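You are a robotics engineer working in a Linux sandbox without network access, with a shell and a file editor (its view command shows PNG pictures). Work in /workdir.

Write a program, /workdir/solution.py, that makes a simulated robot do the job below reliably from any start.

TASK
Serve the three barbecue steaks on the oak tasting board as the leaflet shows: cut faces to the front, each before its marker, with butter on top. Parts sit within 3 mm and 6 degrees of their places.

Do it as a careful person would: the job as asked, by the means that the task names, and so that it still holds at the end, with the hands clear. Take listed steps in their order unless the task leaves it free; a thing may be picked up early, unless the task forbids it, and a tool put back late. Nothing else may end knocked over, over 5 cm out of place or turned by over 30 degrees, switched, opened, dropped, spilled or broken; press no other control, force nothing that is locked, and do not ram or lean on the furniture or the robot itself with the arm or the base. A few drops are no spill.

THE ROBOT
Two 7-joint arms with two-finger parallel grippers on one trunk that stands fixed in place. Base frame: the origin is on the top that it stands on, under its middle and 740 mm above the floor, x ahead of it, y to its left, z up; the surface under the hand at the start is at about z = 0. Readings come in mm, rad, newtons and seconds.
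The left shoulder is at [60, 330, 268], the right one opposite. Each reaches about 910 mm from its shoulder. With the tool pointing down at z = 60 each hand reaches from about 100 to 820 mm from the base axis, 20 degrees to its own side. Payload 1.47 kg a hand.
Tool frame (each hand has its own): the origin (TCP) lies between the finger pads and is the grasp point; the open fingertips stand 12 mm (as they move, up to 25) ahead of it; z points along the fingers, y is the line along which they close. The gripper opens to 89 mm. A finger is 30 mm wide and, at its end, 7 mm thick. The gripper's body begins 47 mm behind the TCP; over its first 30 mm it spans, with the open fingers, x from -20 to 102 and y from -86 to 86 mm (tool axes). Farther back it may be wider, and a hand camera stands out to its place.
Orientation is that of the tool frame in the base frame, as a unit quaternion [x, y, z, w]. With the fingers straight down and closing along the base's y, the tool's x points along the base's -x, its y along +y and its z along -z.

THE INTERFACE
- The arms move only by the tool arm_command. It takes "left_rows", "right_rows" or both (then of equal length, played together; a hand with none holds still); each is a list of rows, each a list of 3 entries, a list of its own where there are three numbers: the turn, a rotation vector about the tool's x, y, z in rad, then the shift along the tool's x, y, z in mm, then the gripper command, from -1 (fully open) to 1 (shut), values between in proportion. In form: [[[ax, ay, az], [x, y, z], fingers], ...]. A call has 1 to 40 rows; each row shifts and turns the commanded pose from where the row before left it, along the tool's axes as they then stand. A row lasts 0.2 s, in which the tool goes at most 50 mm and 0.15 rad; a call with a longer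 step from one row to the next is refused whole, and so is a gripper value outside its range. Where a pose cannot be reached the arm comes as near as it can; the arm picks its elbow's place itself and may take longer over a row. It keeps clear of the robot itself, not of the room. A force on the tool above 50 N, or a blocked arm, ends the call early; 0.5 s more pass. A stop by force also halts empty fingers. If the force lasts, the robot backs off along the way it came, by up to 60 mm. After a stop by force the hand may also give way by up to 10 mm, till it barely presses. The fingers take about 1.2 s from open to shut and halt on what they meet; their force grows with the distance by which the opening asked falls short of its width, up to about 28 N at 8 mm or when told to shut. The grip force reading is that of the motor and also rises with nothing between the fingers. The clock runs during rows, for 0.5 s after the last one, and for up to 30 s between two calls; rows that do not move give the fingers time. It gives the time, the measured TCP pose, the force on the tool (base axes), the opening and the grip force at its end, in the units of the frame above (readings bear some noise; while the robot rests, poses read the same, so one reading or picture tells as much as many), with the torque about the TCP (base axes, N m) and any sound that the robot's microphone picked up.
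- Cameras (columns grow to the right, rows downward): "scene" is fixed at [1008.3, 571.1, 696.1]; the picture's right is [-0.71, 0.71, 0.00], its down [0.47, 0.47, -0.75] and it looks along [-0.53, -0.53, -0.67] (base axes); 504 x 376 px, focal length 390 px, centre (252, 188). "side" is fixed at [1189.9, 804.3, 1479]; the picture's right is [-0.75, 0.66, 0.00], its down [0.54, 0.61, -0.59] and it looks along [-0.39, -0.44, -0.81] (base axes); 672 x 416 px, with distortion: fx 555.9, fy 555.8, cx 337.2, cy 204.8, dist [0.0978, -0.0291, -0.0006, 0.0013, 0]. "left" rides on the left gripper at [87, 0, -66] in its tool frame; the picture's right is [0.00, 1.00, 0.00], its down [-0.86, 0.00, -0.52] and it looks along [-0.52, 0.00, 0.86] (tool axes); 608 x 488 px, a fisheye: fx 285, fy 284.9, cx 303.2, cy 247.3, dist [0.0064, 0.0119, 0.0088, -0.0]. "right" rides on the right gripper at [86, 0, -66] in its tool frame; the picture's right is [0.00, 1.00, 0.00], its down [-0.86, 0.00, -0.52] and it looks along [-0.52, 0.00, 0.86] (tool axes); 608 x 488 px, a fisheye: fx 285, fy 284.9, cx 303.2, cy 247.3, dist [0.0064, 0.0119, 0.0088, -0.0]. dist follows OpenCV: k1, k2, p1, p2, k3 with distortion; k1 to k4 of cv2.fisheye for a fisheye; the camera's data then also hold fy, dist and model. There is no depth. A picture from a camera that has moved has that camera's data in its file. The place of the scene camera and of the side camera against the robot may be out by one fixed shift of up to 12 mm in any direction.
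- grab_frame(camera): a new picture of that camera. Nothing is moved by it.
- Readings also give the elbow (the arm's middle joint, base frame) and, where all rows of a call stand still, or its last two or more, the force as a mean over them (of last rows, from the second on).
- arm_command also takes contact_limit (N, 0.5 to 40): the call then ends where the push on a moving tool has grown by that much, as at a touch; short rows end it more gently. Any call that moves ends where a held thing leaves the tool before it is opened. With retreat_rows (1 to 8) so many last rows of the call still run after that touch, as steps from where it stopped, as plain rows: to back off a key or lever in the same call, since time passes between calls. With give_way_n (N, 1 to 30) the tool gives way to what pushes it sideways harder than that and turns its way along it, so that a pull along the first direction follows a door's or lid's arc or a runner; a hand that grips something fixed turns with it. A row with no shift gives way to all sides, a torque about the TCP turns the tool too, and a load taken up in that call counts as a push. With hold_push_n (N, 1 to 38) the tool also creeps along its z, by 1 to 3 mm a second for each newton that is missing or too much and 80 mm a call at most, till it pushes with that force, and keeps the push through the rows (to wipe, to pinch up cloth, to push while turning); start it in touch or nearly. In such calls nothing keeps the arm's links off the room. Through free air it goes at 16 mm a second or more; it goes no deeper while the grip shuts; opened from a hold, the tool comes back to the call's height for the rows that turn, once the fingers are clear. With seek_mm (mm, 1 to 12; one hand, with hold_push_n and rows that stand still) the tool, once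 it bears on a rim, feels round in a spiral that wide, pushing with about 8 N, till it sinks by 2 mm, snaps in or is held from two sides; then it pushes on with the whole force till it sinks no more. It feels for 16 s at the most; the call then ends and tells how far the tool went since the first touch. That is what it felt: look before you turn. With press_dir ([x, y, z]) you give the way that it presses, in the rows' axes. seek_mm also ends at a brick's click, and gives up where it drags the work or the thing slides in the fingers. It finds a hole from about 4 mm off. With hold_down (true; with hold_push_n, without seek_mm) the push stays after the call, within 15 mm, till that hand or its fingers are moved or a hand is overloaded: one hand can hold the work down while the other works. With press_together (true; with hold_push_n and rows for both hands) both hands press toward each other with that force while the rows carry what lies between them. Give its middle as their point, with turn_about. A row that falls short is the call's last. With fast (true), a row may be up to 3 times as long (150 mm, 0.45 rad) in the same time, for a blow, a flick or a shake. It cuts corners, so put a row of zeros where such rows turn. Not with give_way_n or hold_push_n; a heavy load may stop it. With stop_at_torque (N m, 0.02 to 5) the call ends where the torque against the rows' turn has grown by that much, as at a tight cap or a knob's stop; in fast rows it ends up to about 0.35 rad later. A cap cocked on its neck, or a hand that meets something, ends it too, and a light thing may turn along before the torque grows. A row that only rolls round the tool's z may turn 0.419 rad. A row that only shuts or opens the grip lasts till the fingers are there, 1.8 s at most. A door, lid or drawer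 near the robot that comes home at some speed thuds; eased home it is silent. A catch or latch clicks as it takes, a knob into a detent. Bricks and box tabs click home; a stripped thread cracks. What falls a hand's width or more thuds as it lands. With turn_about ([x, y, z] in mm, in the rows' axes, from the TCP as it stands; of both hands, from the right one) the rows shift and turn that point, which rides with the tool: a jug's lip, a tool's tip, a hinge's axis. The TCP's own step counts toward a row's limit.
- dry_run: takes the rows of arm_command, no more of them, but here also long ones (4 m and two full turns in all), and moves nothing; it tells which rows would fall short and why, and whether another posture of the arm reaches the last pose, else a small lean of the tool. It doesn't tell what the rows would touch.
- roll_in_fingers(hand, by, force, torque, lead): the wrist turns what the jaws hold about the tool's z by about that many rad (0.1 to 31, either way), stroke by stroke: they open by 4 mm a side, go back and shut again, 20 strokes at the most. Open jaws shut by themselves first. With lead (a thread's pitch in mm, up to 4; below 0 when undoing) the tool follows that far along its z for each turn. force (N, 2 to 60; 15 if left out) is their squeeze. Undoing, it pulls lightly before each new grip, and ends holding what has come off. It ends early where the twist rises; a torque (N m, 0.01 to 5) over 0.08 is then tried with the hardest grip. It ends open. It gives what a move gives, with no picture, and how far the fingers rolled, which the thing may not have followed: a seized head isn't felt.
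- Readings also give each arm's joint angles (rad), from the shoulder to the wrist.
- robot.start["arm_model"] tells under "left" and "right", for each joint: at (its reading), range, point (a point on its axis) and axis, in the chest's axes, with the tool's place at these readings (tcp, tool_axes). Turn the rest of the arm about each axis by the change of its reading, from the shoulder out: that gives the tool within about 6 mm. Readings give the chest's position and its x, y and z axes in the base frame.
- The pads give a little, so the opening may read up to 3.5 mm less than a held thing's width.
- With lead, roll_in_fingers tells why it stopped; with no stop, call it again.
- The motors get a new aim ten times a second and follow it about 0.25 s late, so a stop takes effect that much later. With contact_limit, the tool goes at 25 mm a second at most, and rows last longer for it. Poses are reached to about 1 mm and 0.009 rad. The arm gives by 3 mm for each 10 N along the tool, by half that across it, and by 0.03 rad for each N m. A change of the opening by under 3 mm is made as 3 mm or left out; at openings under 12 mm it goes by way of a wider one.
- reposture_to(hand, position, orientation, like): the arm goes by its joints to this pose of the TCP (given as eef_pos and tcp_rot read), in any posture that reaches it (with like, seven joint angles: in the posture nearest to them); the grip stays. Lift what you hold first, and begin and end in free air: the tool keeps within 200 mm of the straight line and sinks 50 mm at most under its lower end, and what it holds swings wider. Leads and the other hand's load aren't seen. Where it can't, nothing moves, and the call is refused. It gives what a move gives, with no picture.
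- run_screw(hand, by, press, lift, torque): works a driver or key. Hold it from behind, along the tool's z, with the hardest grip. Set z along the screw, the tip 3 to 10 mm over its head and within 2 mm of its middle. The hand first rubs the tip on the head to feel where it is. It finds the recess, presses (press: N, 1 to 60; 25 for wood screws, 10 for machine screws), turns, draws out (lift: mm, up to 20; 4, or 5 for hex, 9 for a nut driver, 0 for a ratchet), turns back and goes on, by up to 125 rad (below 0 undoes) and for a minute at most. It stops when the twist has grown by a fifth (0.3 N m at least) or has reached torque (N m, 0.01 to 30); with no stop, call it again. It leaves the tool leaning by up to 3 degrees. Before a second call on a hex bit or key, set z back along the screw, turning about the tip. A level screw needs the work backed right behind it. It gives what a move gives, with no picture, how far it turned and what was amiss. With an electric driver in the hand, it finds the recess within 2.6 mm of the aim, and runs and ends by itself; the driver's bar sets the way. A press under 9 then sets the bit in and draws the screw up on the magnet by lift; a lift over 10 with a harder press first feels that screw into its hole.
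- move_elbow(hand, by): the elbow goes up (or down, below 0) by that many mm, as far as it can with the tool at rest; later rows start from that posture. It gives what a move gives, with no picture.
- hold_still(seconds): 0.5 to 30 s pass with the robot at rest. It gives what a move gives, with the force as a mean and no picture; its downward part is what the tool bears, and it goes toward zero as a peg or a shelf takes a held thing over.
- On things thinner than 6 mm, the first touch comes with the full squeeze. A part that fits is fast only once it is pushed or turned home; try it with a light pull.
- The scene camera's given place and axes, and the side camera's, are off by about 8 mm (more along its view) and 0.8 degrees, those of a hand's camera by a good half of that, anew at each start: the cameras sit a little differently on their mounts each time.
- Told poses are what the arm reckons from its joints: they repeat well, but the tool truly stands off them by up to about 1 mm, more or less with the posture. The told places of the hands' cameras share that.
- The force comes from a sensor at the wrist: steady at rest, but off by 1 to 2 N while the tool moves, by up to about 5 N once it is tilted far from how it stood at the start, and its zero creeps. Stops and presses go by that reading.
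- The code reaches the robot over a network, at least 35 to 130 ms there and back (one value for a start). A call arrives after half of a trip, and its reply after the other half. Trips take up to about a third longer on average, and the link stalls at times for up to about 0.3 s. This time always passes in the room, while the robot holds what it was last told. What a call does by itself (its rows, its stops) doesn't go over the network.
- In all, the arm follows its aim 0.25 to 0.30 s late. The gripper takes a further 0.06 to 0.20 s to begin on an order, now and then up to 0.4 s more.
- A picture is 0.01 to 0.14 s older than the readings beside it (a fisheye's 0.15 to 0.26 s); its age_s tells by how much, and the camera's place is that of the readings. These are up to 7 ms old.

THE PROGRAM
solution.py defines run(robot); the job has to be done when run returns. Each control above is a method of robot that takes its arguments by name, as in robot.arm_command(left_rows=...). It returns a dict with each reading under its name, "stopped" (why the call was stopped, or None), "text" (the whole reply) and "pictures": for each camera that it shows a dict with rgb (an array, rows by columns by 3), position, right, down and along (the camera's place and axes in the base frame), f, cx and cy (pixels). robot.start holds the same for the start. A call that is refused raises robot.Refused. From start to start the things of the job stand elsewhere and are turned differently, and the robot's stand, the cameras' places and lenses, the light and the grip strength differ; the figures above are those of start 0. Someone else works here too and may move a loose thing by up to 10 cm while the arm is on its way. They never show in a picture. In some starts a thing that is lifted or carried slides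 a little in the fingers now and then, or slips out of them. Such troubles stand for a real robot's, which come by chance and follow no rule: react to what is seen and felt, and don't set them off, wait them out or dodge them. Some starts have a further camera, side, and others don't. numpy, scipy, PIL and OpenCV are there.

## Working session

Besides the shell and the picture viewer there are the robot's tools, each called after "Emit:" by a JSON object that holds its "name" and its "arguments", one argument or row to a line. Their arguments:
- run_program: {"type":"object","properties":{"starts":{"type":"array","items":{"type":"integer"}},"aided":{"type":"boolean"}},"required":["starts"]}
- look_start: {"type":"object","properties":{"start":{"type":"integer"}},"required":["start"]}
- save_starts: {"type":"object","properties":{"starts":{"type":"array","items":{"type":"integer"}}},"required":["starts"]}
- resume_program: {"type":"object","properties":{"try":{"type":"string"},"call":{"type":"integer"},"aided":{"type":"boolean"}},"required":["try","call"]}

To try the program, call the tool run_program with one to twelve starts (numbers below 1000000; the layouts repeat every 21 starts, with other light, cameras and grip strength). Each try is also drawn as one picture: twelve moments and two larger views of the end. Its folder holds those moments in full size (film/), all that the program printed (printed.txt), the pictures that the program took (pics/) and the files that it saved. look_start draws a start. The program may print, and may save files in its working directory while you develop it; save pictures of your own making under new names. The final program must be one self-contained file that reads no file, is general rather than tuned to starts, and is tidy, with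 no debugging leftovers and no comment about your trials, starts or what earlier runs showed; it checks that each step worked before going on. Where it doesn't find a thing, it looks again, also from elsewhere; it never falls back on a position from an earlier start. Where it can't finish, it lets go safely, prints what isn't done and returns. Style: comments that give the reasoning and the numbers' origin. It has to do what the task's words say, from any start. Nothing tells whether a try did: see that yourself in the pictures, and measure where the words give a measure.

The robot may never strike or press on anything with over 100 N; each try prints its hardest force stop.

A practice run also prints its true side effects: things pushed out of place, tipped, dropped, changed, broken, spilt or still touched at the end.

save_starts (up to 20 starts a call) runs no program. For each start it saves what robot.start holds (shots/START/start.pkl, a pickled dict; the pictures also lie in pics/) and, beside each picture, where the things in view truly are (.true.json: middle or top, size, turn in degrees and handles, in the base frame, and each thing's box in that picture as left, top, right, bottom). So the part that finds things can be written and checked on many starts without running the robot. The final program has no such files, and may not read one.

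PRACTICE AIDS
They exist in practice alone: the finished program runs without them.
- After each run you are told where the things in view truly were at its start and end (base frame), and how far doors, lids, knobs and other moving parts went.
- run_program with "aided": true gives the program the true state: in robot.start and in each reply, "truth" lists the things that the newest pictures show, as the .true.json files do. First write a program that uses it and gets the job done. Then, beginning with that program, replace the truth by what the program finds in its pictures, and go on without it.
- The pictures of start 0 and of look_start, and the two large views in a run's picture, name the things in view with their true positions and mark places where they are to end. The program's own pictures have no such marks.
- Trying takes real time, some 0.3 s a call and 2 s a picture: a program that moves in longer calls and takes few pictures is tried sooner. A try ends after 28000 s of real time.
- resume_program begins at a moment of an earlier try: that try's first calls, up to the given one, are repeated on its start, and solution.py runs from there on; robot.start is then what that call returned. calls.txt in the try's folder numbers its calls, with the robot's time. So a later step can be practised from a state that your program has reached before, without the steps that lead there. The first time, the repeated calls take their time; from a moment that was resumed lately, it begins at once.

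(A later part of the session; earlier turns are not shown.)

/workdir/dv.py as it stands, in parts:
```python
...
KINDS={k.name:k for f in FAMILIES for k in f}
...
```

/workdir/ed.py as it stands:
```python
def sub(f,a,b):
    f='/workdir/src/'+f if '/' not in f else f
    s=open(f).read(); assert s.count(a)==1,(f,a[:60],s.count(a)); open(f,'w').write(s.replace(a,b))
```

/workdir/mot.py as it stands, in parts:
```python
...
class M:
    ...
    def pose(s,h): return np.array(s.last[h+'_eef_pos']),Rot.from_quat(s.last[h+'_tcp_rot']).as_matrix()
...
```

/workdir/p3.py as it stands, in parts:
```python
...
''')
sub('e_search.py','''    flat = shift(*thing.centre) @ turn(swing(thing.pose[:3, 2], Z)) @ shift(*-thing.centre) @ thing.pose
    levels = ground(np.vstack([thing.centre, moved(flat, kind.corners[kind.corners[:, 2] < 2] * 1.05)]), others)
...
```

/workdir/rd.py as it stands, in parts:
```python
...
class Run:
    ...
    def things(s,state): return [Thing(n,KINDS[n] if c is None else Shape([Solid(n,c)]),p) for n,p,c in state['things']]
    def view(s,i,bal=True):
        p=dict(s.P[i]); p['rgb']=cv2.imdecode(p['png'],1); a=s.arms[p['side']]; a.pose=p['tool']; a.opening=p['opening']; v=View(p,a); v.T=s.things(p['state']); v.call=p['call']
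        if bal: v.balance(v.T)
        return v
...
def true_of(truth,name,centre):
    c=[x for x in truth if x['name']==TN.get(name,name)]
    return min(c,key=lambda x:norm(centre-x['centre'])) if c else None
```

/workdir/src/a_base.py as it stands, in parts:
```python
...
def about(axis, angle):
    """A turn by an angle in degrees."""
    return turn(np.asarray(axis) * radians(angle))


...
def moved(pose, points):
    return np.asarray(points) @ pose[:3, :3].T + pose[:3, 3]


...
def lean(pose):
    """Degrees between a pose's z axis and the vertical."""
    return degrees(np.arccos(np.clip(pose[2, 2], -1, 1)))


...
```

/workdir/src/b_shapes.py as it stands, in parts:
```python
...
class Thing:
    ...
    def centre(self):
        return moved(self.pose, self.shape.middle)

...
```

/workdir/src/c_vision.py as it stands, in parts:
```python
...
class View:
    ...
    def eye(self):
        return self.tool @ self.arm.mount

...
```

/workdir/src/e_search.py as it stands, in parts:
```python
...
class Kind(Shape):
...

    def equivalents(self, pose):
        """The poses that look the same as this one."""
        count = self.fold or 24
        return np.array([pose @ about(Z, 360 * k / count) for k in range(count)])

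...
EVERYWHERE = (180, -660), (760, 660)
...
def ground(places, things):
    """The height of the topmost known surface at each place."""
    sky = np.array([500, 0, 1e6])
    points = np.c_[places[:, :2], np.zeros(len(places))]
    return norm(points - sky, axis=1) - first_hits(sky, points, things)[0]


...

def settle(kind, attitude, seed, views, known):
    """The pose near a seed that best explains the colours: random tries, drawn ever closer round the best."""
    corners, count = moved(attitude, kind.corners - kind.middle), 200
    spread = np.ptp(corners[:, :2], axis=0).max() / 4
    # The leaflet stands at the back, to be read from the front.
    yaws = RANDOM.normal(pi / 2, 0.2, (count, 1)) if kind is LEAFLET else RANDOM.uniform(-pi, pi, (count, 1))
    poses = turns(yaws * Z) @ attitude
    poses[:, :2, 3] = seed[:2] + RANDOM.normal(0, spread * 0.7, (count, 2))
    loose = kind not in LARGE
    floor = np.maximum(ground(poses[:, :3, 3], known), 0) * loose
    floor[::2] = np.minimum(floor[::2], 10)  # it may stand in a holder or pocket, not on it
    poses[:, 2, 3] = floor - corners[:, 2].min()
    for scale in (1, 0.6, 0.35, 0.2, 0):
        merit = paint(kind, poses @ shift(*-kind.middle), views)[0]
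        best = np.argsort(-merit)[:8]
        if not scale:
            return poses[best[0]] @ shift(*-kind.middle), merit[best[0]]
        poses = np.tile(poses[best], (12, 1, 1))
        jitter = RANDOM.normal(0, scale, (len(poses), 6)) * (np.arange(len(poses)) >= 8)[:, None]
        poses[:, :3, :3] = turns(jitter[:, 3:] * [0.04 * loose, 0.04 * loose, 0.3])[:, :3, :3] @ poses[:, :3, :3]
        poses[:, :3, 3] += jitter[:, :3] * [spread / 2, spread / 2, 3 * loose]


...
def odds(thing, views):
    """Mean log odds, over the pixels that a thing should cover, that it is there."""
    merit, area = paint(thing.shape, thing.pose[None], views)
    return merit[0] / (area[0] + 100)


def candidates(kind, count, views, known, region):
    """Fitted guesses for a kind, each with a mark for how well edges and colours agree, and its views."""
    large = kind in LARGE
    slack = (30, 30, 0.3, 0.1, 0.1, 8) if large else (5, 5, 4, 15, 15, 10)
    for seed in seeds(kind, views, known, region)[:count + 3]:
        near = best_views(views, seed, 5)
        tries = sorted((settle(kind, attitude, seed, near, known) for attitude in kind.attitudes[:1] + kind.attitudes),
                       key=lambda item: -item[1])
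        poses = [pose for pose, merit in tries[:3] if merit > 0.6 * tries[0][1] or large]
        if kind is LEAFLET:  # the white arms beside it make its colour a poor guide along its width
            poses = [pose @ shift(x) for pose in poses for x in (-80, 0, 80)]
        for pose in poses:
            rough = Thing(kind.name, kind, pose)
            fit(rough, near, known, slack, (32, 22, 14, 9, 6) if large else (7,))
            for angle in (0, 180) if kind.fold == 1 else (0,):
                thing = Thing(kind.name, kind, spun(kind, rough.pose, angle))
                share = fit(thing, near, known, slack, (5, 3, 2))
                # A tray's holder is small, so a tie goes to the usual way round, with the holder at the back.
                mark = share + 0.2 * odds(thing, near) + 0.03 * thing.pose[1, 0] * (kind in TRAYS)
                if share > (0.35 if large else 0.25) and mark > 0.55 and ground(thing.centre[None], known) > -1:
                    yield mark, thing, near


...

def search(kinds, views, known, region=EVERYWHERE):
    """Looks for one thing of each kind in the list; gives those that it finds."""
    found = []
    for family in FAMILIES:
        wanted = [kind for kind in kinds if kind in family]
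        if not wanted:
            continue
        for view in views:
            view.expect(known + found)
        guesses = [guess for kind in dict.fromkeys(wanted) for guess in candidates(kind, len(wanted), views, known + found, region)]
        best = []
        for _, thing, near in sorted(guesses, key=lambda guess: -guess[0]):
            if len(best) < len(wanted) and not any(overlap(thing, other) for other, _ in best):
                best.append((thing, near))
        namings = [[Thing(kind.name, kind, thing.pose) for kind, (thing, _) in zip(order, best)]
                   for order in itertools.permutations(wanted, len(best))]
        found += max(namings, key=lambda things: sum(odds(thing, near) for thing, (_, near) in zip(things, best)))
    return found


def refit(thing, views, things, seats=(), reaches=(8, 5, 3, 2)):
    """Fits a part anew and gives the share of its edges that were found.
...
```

View /workdir/v/c1.png

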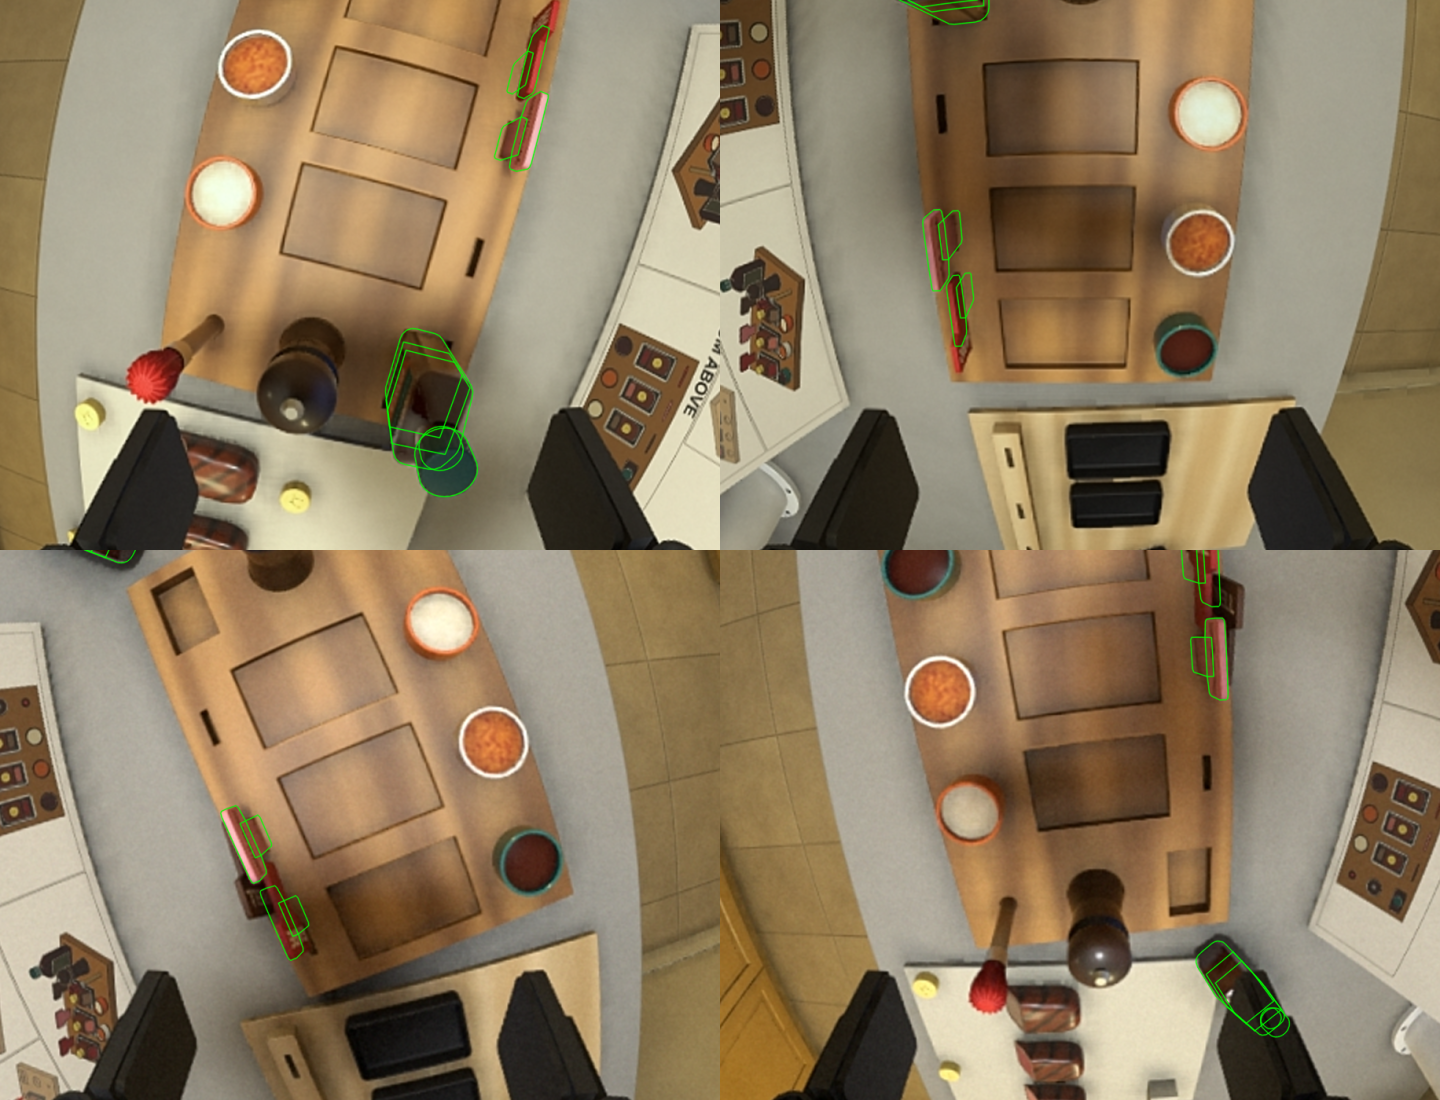

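```bash
cd /workdir
cat > p7.py <<'EOF'
from ed import sub
sub('e_search.py','''    def equivalents(self, pose):''','''    def tumbles(self):
        """Attitudes 45 degrees apart, for a part that has fallen and may lean anyhow."""
        rolls = range(0, 360 // self.fold, 45) if self.fold else [0]
        return [about(X, tilt) @ about(Z, roll) for tilt in (45, 90, 135) for roll in rolls] + [np.eye(4), about(X, 180)]

    def equivalents(self, pose):''')
sub('e_search.py','def settle(kind, attitude, seed, views, known):','def settle(kind, attitude, wobble, seed, views, known):')
sub('e_search.py','[0.04 * loose, 0.04 * loose, 0.3]','[wobble * loose, wobble * loose, 0.3]')
sub('e_search.py','def candidates(kind, count, views, known, region):','def candidates(kind, count, views, known, region, fallen):')
sub('e_search.py','''        tries = sorted((settle(kind, attitude, seed, near, known) for attitude in kind.attitudes[:1] + kind.attitudes),
                       key=lambda item: -item[1])
        poses = [pose for pose, merit in tries[:3] if merit > 0.6 * tries[0][1] or large]''','''        starts = [(attitude, 0.04) for attitude in kind.attitudes[:1] + kind.attitudes]
        starts += [(attitude, 0.25) for attitude in kind.tumbles() if fallen and not large]
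        tries = sorted((settle(kind, *start, seed, near, known) for start in starts), key=lambda item: -item[1])
        poses = [pose for pose, merit in tries[:7 if fallen else 3] if merit > 0.6 * tries[0][1] or large]''')
sub('e_search.py','''and ground(thing.centre[None], known) > -1:''','''and ground(thing.centre[None], known) > -1 \\
                        and (large or moved(thing.pose, kind.corners)[:, 2].min() > -6):''')
sub('e_search.py','def search(kinds, views, known, region=EVERYWHERE):','def search(kinds, views, known, region=EVERYWHERE, fallen=False):')
sub('e_search.py','''        guesses = [guess for kind in dict.fromkeys(wanted) for guess in candidates(kind, len(wanted), views, known + found, region)]''','''        guesses = [guess for kind in dict.fromkeys(wanted)
                   for guess in candidates(kind, len(wanted), views, known + found, region, fallen)]''')
EOF
python p7.py; cat > t42.py <<'EOF'
"""replays examine/find events of fallen parts with the tumbled search"""
from rd import *
R=Run(sys.argv[1]); k=0; done=set()
for e in R.E:
    if e['tag']=='inject': done.add(e['thing'][0]); last=e['thing'][0]
    if e['tag'] not in('examine','find') or not done or len(e['views'])>5: continue
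    n=e['thing'][0] if e['tag']=='examine' else last
    if n not in done or sys.argv[2] not in n: continue
    kind=KINDS[n]; T=R.things(e['state']); O=[t for t in T if t.name!=n]; V=[R.view(i) for i in e['views']]; t=true_of(e['truth'],n,np.zeros(3))
    c=moved(e['thing'][1],kind.middle) if e['tag']=='examine' else np.mean([v.eye[:3,3] for v in V],0); r=30 if e['tag']=='examine' else 200; s=''
    if t and t['tilt']<6: continue
    for fallen in(False,True):
        t0=time.time(); F=search([kind],V,O,(c[:2]-r,c[:2]+r),fallen)
        if F: f=F[0]; sh=refit(f,V,O+F); s+=f" | {sh:.2f} {odds(f,V):.1f} {f.centre.round()} l{lean(f.pose):.0f} n{f.pose[2,1]:.1f} {time.time()-t0:.0f}s"
        else: s+=' | none'
    print(e['call'],e['tag'][0],n[:6],t and (t['centre'],t['tilt']),s); k+=1
    if k>9: break
EOF
(python t42.py 018_start0 marker > /tmp/a.txt & python t42.py 018_start3 marker > /tmp/b.txt; wait; cat /tmp/a.txt /tmp/b.txt | tr -s ' ' | sed 's/\.0\b//g')
```

```text
106 f rare m ([409, -183, 34], 55) | 0.37 1.1 [ 410. -188. 33.] l17 n0 1s | 0.84 1.7 [ 409. -183. 34.] l55 n0 2s
130 e rare m ([409, -183, 34], 55) | 0.44 1 [ 410. -194. 32.] l15 n0 0s | 0.85 1.8 [ 409. -182. 35.] l56 n0 1s
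159 e rare m ([406, -89, 34], 90) | none | 0.84 1.7 [406. -89. 34.] l90 n0 1s
171 f rare m ([406, -89, 34], 90) | none | 0.80 1.4 [406. -90. 34.] l90 n0 1s
198 e rare m ([406, -89, 34], 90) | none | 0.69 1.1 [406. -90. 34.] l90 n-0 1s
263 f well m ([405, -15, 53], 16) | none | 0.33 1.3 [392. -17. 40.] l19 n-0.3 4s
354 e well m ([405, -15, 53], 16) | none | none
366 f well m ([405, -15, 53], 16) | 0.56 0.5 [405. -15. 53.] l15 n-0.3 1s | none
454 e well m ([405, -15, 53], 16) | none | none
466 f well m ([405, -15, 53], 16) | none | none
105 f rare m ([457, -228, 29], 73) | 0.43 0.8 [ 456. -221. 37.] l32 n-0.1 1s | 0.81 1.6 [ 456. -228. 29.] l73 n0 2s
131 e rare m ([457, -228, 29], 73) | none | 0.84 2.1 [ 457. -228. 30.] l73 n0 2s
143 f rare m ([457, -228, 29], 73) | none | 0.86 1.5 [ 457. -227. 29.] l73 n0 2s
168 e rare m ([457, -228, 29], 73) | none | 0.82 2.1 [ 457. -228. 29.] l73 n0 1s
174 e rare m ([457, -228, 29], 73) | none | 0.80 1.7 [ 457. -227. 30.] l73 n0 1s
185 e rare m ([457, -222, 29], 73) | none | 0.86 1.8 [ 456. -222. 29.] l72 n0 1s
209 e rare m ([460, -120, 39], 79) | 0.47 0.7 [ 464. -131. 32.] l15 n0.1 0s | 0.83 1.7 [ 460. -119. 40.] l79 n-0 1s
215 e rare m ([460, -120, 39], 79) | 0.29 1.2 [ 460. -135. 32.] l22 n0 0s | 0.46 1.7 [ 460. -124. 43.] l143 n-0 1s
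221 e rare m ([460, -120, 39], 79) | 0.28 0.1 [ 453. -127. 36.] l20 n-0.3 0s | 0.82 1.7 [ 460. -119. 40.] l79 n0 1s
227 e rare m ([460, -120, 39], 79) | none | 0.78 0.6 [ 460. -120. 40.] l78 n-0 1s
```

```bash
cd /workdir && ls && cat drop.json; wc -l src/*; cat build.py
```

```text
build.py
cal1.py
cal2.py
ck.py
colfit.py
d1.py
devlib.py
devtail.py
drop.json
dv.py
e1.py
e2.py
e3.py
e4.py
ed.py
kin.py
lg.py
mock.py
mot.py
p1.py
p2.py
p3.py
p4.py
p5.py
p6.py
p7.py
pics
rd.py
runs
s1.py
shapefit.py
shots
solution.py
src
start0
sv.py
t1.py
t10.py
t11.py
t12.py
t13.py
t14.py
t15.py
t2.py
t20.py
t21.py
t22.py
t23.py
t24.py
t3.py
t30.py
t31.py
t32.py
t33.py
t34.py
t35.py
t36.py
t37.py
t38.py
t39.py
t4.py
t40.py
t41.py
t42.py
t5.py
t6.py
t7.py
t8.py
t9.py
v
{"only":["marker","dip","bottle","mill","brush"],"drop":["rare marker","well marker","barbecue dip","horseradish dip","bottle","mill","brush"],"at":[0.4,0.85]}
   87 src/a_base.py
   70 src/a_colours.py
  243 src/b_shapes.py
  232 src/c_vision.py
  224 src/d_arm.py
  256 src/e_search.py
  217 src/f_plan.py
  254 src/g_scout.py
  319 src/h_cook.py
 1902 total
"""build.py dev|final: joins src/*.py into solution.py; final drops the log(...) statements."""
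import sys,glob,ast
src=''.join(open(f).read() for f in sorted(glob.glob('/workdir/src/*.py')))
if sys.argv[1]=='dev': src+=open('/workdir/devtail.py').read()
else:
    drop=set()
    for n in ast.walk(ast.parse(src)):
        if isinstance(n,ast.Expr) and isinstance(n.value,ast.Call) and getattr(n.value.func,'id','')=='log': drop|=set(range(n.lineno,n.end_lineno+1))
    src=''.join(l for i,l in enumerate(src.splitlines(True),1) if i not in drop and not l.rstrip().endswith('# dev'))
compile(src,'solution.py','exec'); open('/workdir/solution.py','w').write(src); print(len(src.splitlines()),'lines')
```

```bash
cd /workdir && cat src/a_base.py src/b_shapes.py
```

```text
"""Serve three steaks on the oak tasting board as its leaflet shows.

Lengths are in mm, forces in N. A pose is a 4 x 4 matrix, in the base frame unless said otherwise.
"""
import itertools
from functools import lru_cache
from math import atan2, ceil, cos, degrees, pi, radians, sin

import cv2
import numpy as np
from numpy.linalg import inv, norm
from scipy.ndimage import binary_opening, gaussian_filter, gaussian_filter1d, label, maximum_filter
from scipy.optimize import least_squares
from scipy.spatial import ConvexHull
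from scipy.spatial.distance import cdist
from scipy.spatial.transform import Rotation


class Trouble(Exception):
    """A step did not work out; the text says how."""


class Stuck(Trouble):
    """A step cannot work out as things lie now."""


# ---------------------------------------------------------------- poses

X, Y, Z = np.eye(3)


def shift(x=0.0, y=0.0, z=0.0):
    pose = np.eye(4)
    pose[:3, 3] = x, y, z
    return pose


def turn(vector):
    pose = np.eye(4)
    pose[:3, :3] = cv2.Rodrigues(np.array(vector, float))[0]
    return pose


def about(axis, angle):
    """A turn by an angle in degrees."""
    return turn(np.asarray(axis) * radians(angle))


def turn_of(pose):
    return Rotation.from_matrix(pose[:3, :3]).as_rotvec()


def moved(pose, points):
    return np.asarray(points) @ pose[:3, :3].T + pose[:3, 3]


def gap(a, b):
    """Distance and angle in degrees between two poses."""
    cosine = (np.sum(a[:3, :3] * b[:3, :3]) - 1) / 2
    return norm(a[:3, 3] - b[:3, 3]), degrees(np.arccos(np.clip(cosine, -1, 1)))


def between(a, b, share):
    step = inv(a) @ b
    return a @ shift(*step[:3, 3] * share) @ turn(turn_of(step) * share)


def swing(a, b):
    """The smallest turn, as a rotation vector, that takes direction a to direction b."""
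    axis = np.cross(a, b)
    return axis * atan2(norm(axis), a @ b) / max(norm(axis), 1e-9)


def lean(pose):
    """Degrees between a pose's z axis and the vertical."""
    return degrees(np.arccos(np.clip(pose[2, 2], -1, 1)))


def wrapped(angle):
    return (angle + pi) % (2 * pi) - pi


def unit(vectors):
    return vectors / np.maximum(norm(vectors, axis=-1, keepdims=True), 1e-9)


DOWN = np.diag([-1.0, 1.0, -1.0, 1.0])  # fingers down, closing along y, camera looking along +x


# ---------------------------------------------------------------- shapes

class Solid:
    """A convex piece of one colour. A patch is only colour on another piece and has no outline to trust."""

    def __init__(self, colour, *outlines, patch=False):
        self.colour, self.patch = COLOUR[colour], patch
        points = np.vstack(outlines)
        hull = ConvexHull(points)
        self.corners = points[hull.vertices]
        self.middle = (self.corners.min(0) + self.corners.max(0)) / 2
        self.radius = norm(self.corners - self.middle, axis=1).max()
        self.planes, plane_of = np.unique(hull.equations.round(5), axis=0, return_inverse=True)
        pairs = [(plane_of[i], plane_of[j], np.delete(hull.simplices[i], k))
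                 for i, others in enumerate(hull.neighbors) for k, j in enumerate(others)
                 if plane_of[i] < plane_of[j]]
        self.sides = np.array([pair[:2] for pair in pairs])
        self.edges = points[np.array([pair[2] for pair in pairs])]
        self.triangles = points[hull.simplices]

    def outside(self, points):
        """About how far points lie outside; negative within."""
        return (points @ self.planes[:, :3].T + self.planes[:, 3]).max(-1)

    def entry(self, eye, rays):
        """How far along each unit ray the piece begins; infinite for a miss."""
        slope = rays @ self.planes[:, :3].T
        crossing = -(self.planes[:, :3] @ eye + self.planes[:, 3]) / np.where(slope == 0, 1e-12, slope)
        near = np.where(slope < 0, crossing, -np.inf).max(1)
        far = np.where(slope >= 0, crossing, np.inf).min(1)
        return np.where((near < far) & (near > 0), near, np.inf)

    def outline(self, eye):
        """The edges between the faces that the eye sees and those that it does not."""
        seen = self.planes[:, :3] @ eye + self.planes[:, 3] > 0
        return self.edges[seen[self.sides[:, 0]] != seen[self.sides[:, 1]]]

    def creases(self, eye, up):
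        """The sharp edges that the eye sees between a top and a wall, and for each the way down the wall."""
        normals = self.planes[self.sides, :3]
        seen = np.sum(normals * unit(eye - self.edges[:, :1]), axis=2).min(1) > 0.15
        rise = (normals[:, 0] - normals[:, 1]) @ up
        sharp = seen & (np.sum(normals[:, 0] * normals[:, 1], axis=1) < 0.3) & (abs(rise) > 0.6)
        return self.edges[sharp], ((normals[:, 1] - normals[:, 0]) * np.sign(rise)[:, None])[sharp]

    def skin(self, spacing):
        """Points spread evenly over the surface."""
        a, b, c = self.triangles.transpose(1, 0, 2)
        area = np.cumsum(norm(np.cross(b - a, c - a), axis=1) / 2)
        count = ceil(area[-1] / spacing ** 2)
        pick = np.searchsorted(area, (np.arange(count) + 0.5) / count * area[-1])
        u, v = (np.arange(count) * np.array([[0.7549], [0.5698]]) + 0.5) % 1  # a low-discrepancy sequence
        u, v = np.where(u + v > 1, [1 - u, 1 - v], [u, v])
        return a[pick] + u[:, None] * (b - a)[pick] + v[:, None] * (c - a)[pick]


def circle(diameter, z, x=0, y=0):
    angles = np.arange(32) * pi / 16
    return np.c_[x + diameter / 2 * np.cos(angles), y + diameter / 2 * np.sin(angles), np.full(32, z)]


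def oblong(width, length, z, radius=0, x=0, y=0):
    """A rectangle with rounded corners, anticlockwise."""
    arc = np.linspace(0, pi / 2, 5 if radius else 1)
    return np.array([[x + sx * (width / 2 - radius) + radius * cos(a + k * pi / 2),
                      y + sy * (length / 2 - radius) + radius * sin(a + k * pi / 2), z]
                     for k, (sx, sy) in enumerate([(1, 1), (-1, 1), (-1, -1), (1, -1)]) for a in arc])


def block(colour, xs, ys, zs, **options):
    return Solid(colour, list(itertools.product(xs, ys, zs)), **options)


def turned(colour, *rings, **options):
    """A round piece from (z, diameter) pairs."""
    return Solid(colour, *[circle(diameter, z) for z, diameter in rings], **options)


def plate(colour, thickness, *levels):
    """A flat upright piece from (z, width) pairs."""
    return Solid(colour, *[oblong(width, thickness, z) for z, width in levels])


# Every shape has its origin in the middle of its foot, z up and its front toward -y. The sizes were
# measured by fitting these models to close pictures from the hand cameras.

def dish():
    return [Solid("iron", oblong(52.4, 86.2, 0, 4.5), oblong(56.1, 89.9, 1.2, 5.8), oblong(57.7, 91.5, 3.9, 5.8),
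                  oblong(57.7, 91.5, 17.4, 5.8), oblong(56.6, 90.4, 17.9, 5.3))]


def steak(core):
    def section(y, width, top, slant=0):
        side = width / 2
        half = [(side - 6, 0), (side - 1.8, 1.8), (side, 6), (side, top - 6), (side - 1.8, top - 1.8), (side - 6, top)]
        return np.array([[sign * x, y + slant * z, z] for x, z in half for sign in (1, -1)])

    face = section(-36.2, 43.6, 28.2, 0.73)
    inner = face.mean(0) + (face - face.mean(0)) * 0.72
    return [Solid("crust", face, section(15, 43.6, 28.2), section(28.8, 37.4, 27.4), section(34.4, 27, 25.7),
                  section(36.2, 19, 22.8)),
            Solid(core, inner, inner - 0.2 * Y, patch=True)]


def butter():
    return [turned("butter", (0, 23.7), (12, 23.7))]


def marker(colour):
    return [plate(colour, 3.9, (36.5, 23.6), (39.6, 42.5), (42.6, 45.6), (60.8, 45.6), (63, 43.6), (64, 39.2)),
            plate(colour, 3.9, (0, 19.8), (3, 23.6), (37, 23.6))]


def dip(cup, filling):
    return [turned(cup, (9.5, 36), (12.5, 43.8), (32, 43.8)), turned(cup, (0, 32.5), (1.8, 36), (9.5, 36)),
            turned(filling, (32, 36), (32.2, 36), patch=True)]


def bottle():
    return [Solid("sauce", oblong(47, 23, 0, 6), oblong(53, 29, 1.4, 8), oblong(55.4, 31.3, 4.7, 9),
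                  oblong(55.4, 31.3, 90.4, 9), circle(20, 113.5)),
            turned("sauce", (113.5, 20), (120.6, 20)), turned("teal", (120.6, 25.6), (138, 25.6)),
            block("label", (-21, 21), (-15.8, 15.8), (22, 82), patch=True),
            block("orange", (-21, 21), (-15.9, 15.9), (40, 62), patch=True)]


def mill():
    return [turned("walnut", (0, 37), (2.5, 41.8), (16.5, 41.8), (49, 32.9)),
            turned("walnut", (49, 32.9), (74, 39.8), (77, 26)),
            turned("walnut", (77, 26), (84, 38.4), (98.4, 38.4), (105.6, 23)), turned("walnut", (105.6, 7), (113.3, 7))]


def brush():
    return [turned("bristle", (97, 14.7), (114, 22), (125.5, 22.3), (129, 16.8)), turned("white", (83, 14.7), (97, 14.7)),
            turned("handle", (0, 8.5), (1.8, 11.8), (83, 11.8))]


def gripper(opening):
    """The hand in its tool frame: pads first, then links and body, last what its own camera never sees."""
    tip, inner = fingertip(opening), opening / 2
    pads, links = [], []
    for side in (1, -1):
        pads += [block("hand", (-15.5, 15.5), (side * inner, side * (inner + 7.5)), (tip - 9, tip)),
                 block("hand", (-15.5, 15.5), (side * inner, side * (inner + 14)), (tip - 46, tip - 8))]
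        corners = [(inner, tip - 40), (inner + 18, tip - 38), (inner + 44, tip - 66), (inner + 44, tip - 80),
                   (40, -100), (0, -60), (inner, tip - 52)]
        links.append(Solid("hand", [(x, side * y, z) for x in (-17, 17) for y, z in corners]))
    body = Solid("hand", oblong(42, 104, -48), oblong(76, 104, -85), oblong(76, 90, -140))
    stalk = Solid("hand", oblong(30, 24, -85, x=85), oblong(30, 24, -145, x=25))
    return pads + links + [body, stalk, block("hand", (73, 113), (-20, 20), (-96, -56)),
                           block("hand", (-54, 0), (-25, 25), (-115, -72)), turned("hand", (-300, 100), (-140, 100))]


def fingertip(opening):
    """How far the fingertips stand ahead of the tool's origin."""
    return np.sqrt(55 ** 2 - (opening / 2 - 9) ** 2) - 30


BOARD_TOP = 22
COLUMNS = (-122, -42, 38)
# Rims of the board's pockets, as they lie in its top; the front of the board is toward -y.
RIMS = [rim for x in COLUMNS for rim in (oblong(59.6, 93.6, BOARD_TOP, 0, x, 12), oblong(25.3, 5.3, BOARD_TOP, 0, x, 86),
                                         circle(37.7, BOARD_TOP, x, -74))]
RIMS += [oblong(57.7, 33.6, BOARD_TOP, 0, 124, 72), circle(43.6, BOARD_TOP, 124, 0), circle(13.6, BOARD_TOP, 124, -68)]


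class Shape:
    """Convex pieces in one frame, with points on their common surface."""

    def __init__(self, solids, rims=()):
        self.solids, self.rims = solids, rims
        self.bulk = [solid for solid in solids if not solid.patch]
        self.corners = np.vstack([solid.corners for solid in self.bulk])
        self.low, self.high = self.corners.min(0), self.corners.max(0)
        self.middle = (self.low + self.high) / 2
        self.radius = norm(self.corners - self.middle, axis=1).max()
        self.spacing = max(2.5, self.radius / 7)
        self.skin, self.normals, self.colours = self.sample(self.spacing)

    def sample(self, spacing):
        """Points on the surface with their normals and colours."""
        points = [solid.skin(spacing) for solid in self.bulk]
        normals = np.vstack([solid.planes[(p @ solid.planes[:, :3].T + solid.planes[:, 3]).argmax(1), :3]
                             for solid, p in zip(self.bulk, points)])
        colours = np.repeat([solid.colour for solid in self.bulk], [len(p) for p in points])
        points = np.vstack(points)
        for solid in self.solids:
            if solid.patch:
                colours[solid.outside(points) < 0.3] = solid.colour
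        bare = self.outside(points + 0.2 * normals) > 0
        return points[bare], normals[bare], colours[bare]

    def outside(self, points):
        return np.min([solid.outside(points) for solid in self.bulk], axis=0)


class Thing:
    """A rigid thing and where it is believed to be."""

    def __init__(self, name, shape, pose=None):
        self.name, self.shape, self.pose = name, shape, pose
        self.checked = False  # seen from close by since it was last touched

    @property
    def centre(self):
        return moved(self.pose, self.shape.middle)

    def outside(self, points):
        return self.shape.outside(moved(inv(self.pose), points))


@lru_cache(maxsize=None)
def hand_shape(opening, seen=False):
    return Shape(gripper(opening)[:7 if seen else None])


def slab(colour, outline, low, high):
    """A thing that is known only by its outline from above."""
    levels = [np.c_[outline[:, :2], np.full(len(outline), z)] for z in (low, high)]
    return Thing(colour, Shape([Solid(colour, *levels)]), np.eye(4))


def board():
    return [block("oak", (-165, 165), (-105, 105), (0, BOARD_TOP))]


def pine_tray():
    return [block("pine", (-119.4, 119.4), (-149.5, 149.5), (0, 8.8)), block("pine", (-110, 110), (103.3, 126.7), (8.8, 25))]


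def white_tray():
    return [block("tray", (-119.4, 119.4), (-149.5, 149.5), (0, 8.8)), block("tray", (64, 96), (89, 121), (8.8, 35))]


def leaflet():
    return [Solid("paper", oblong(420, 2, 0), oblong(420, 2, 283, y=147))]


# Points along the leaflet's top edge and the upper halves of its sides.
LEAFLET_EDGES = np.vstack([np.linspace((-210, 147, 283), (210, 147, 283), 43)]
                          + [np.linspace((x, 73, 141), (x, 147, 283), 16) for x in (-210, 210)])
```

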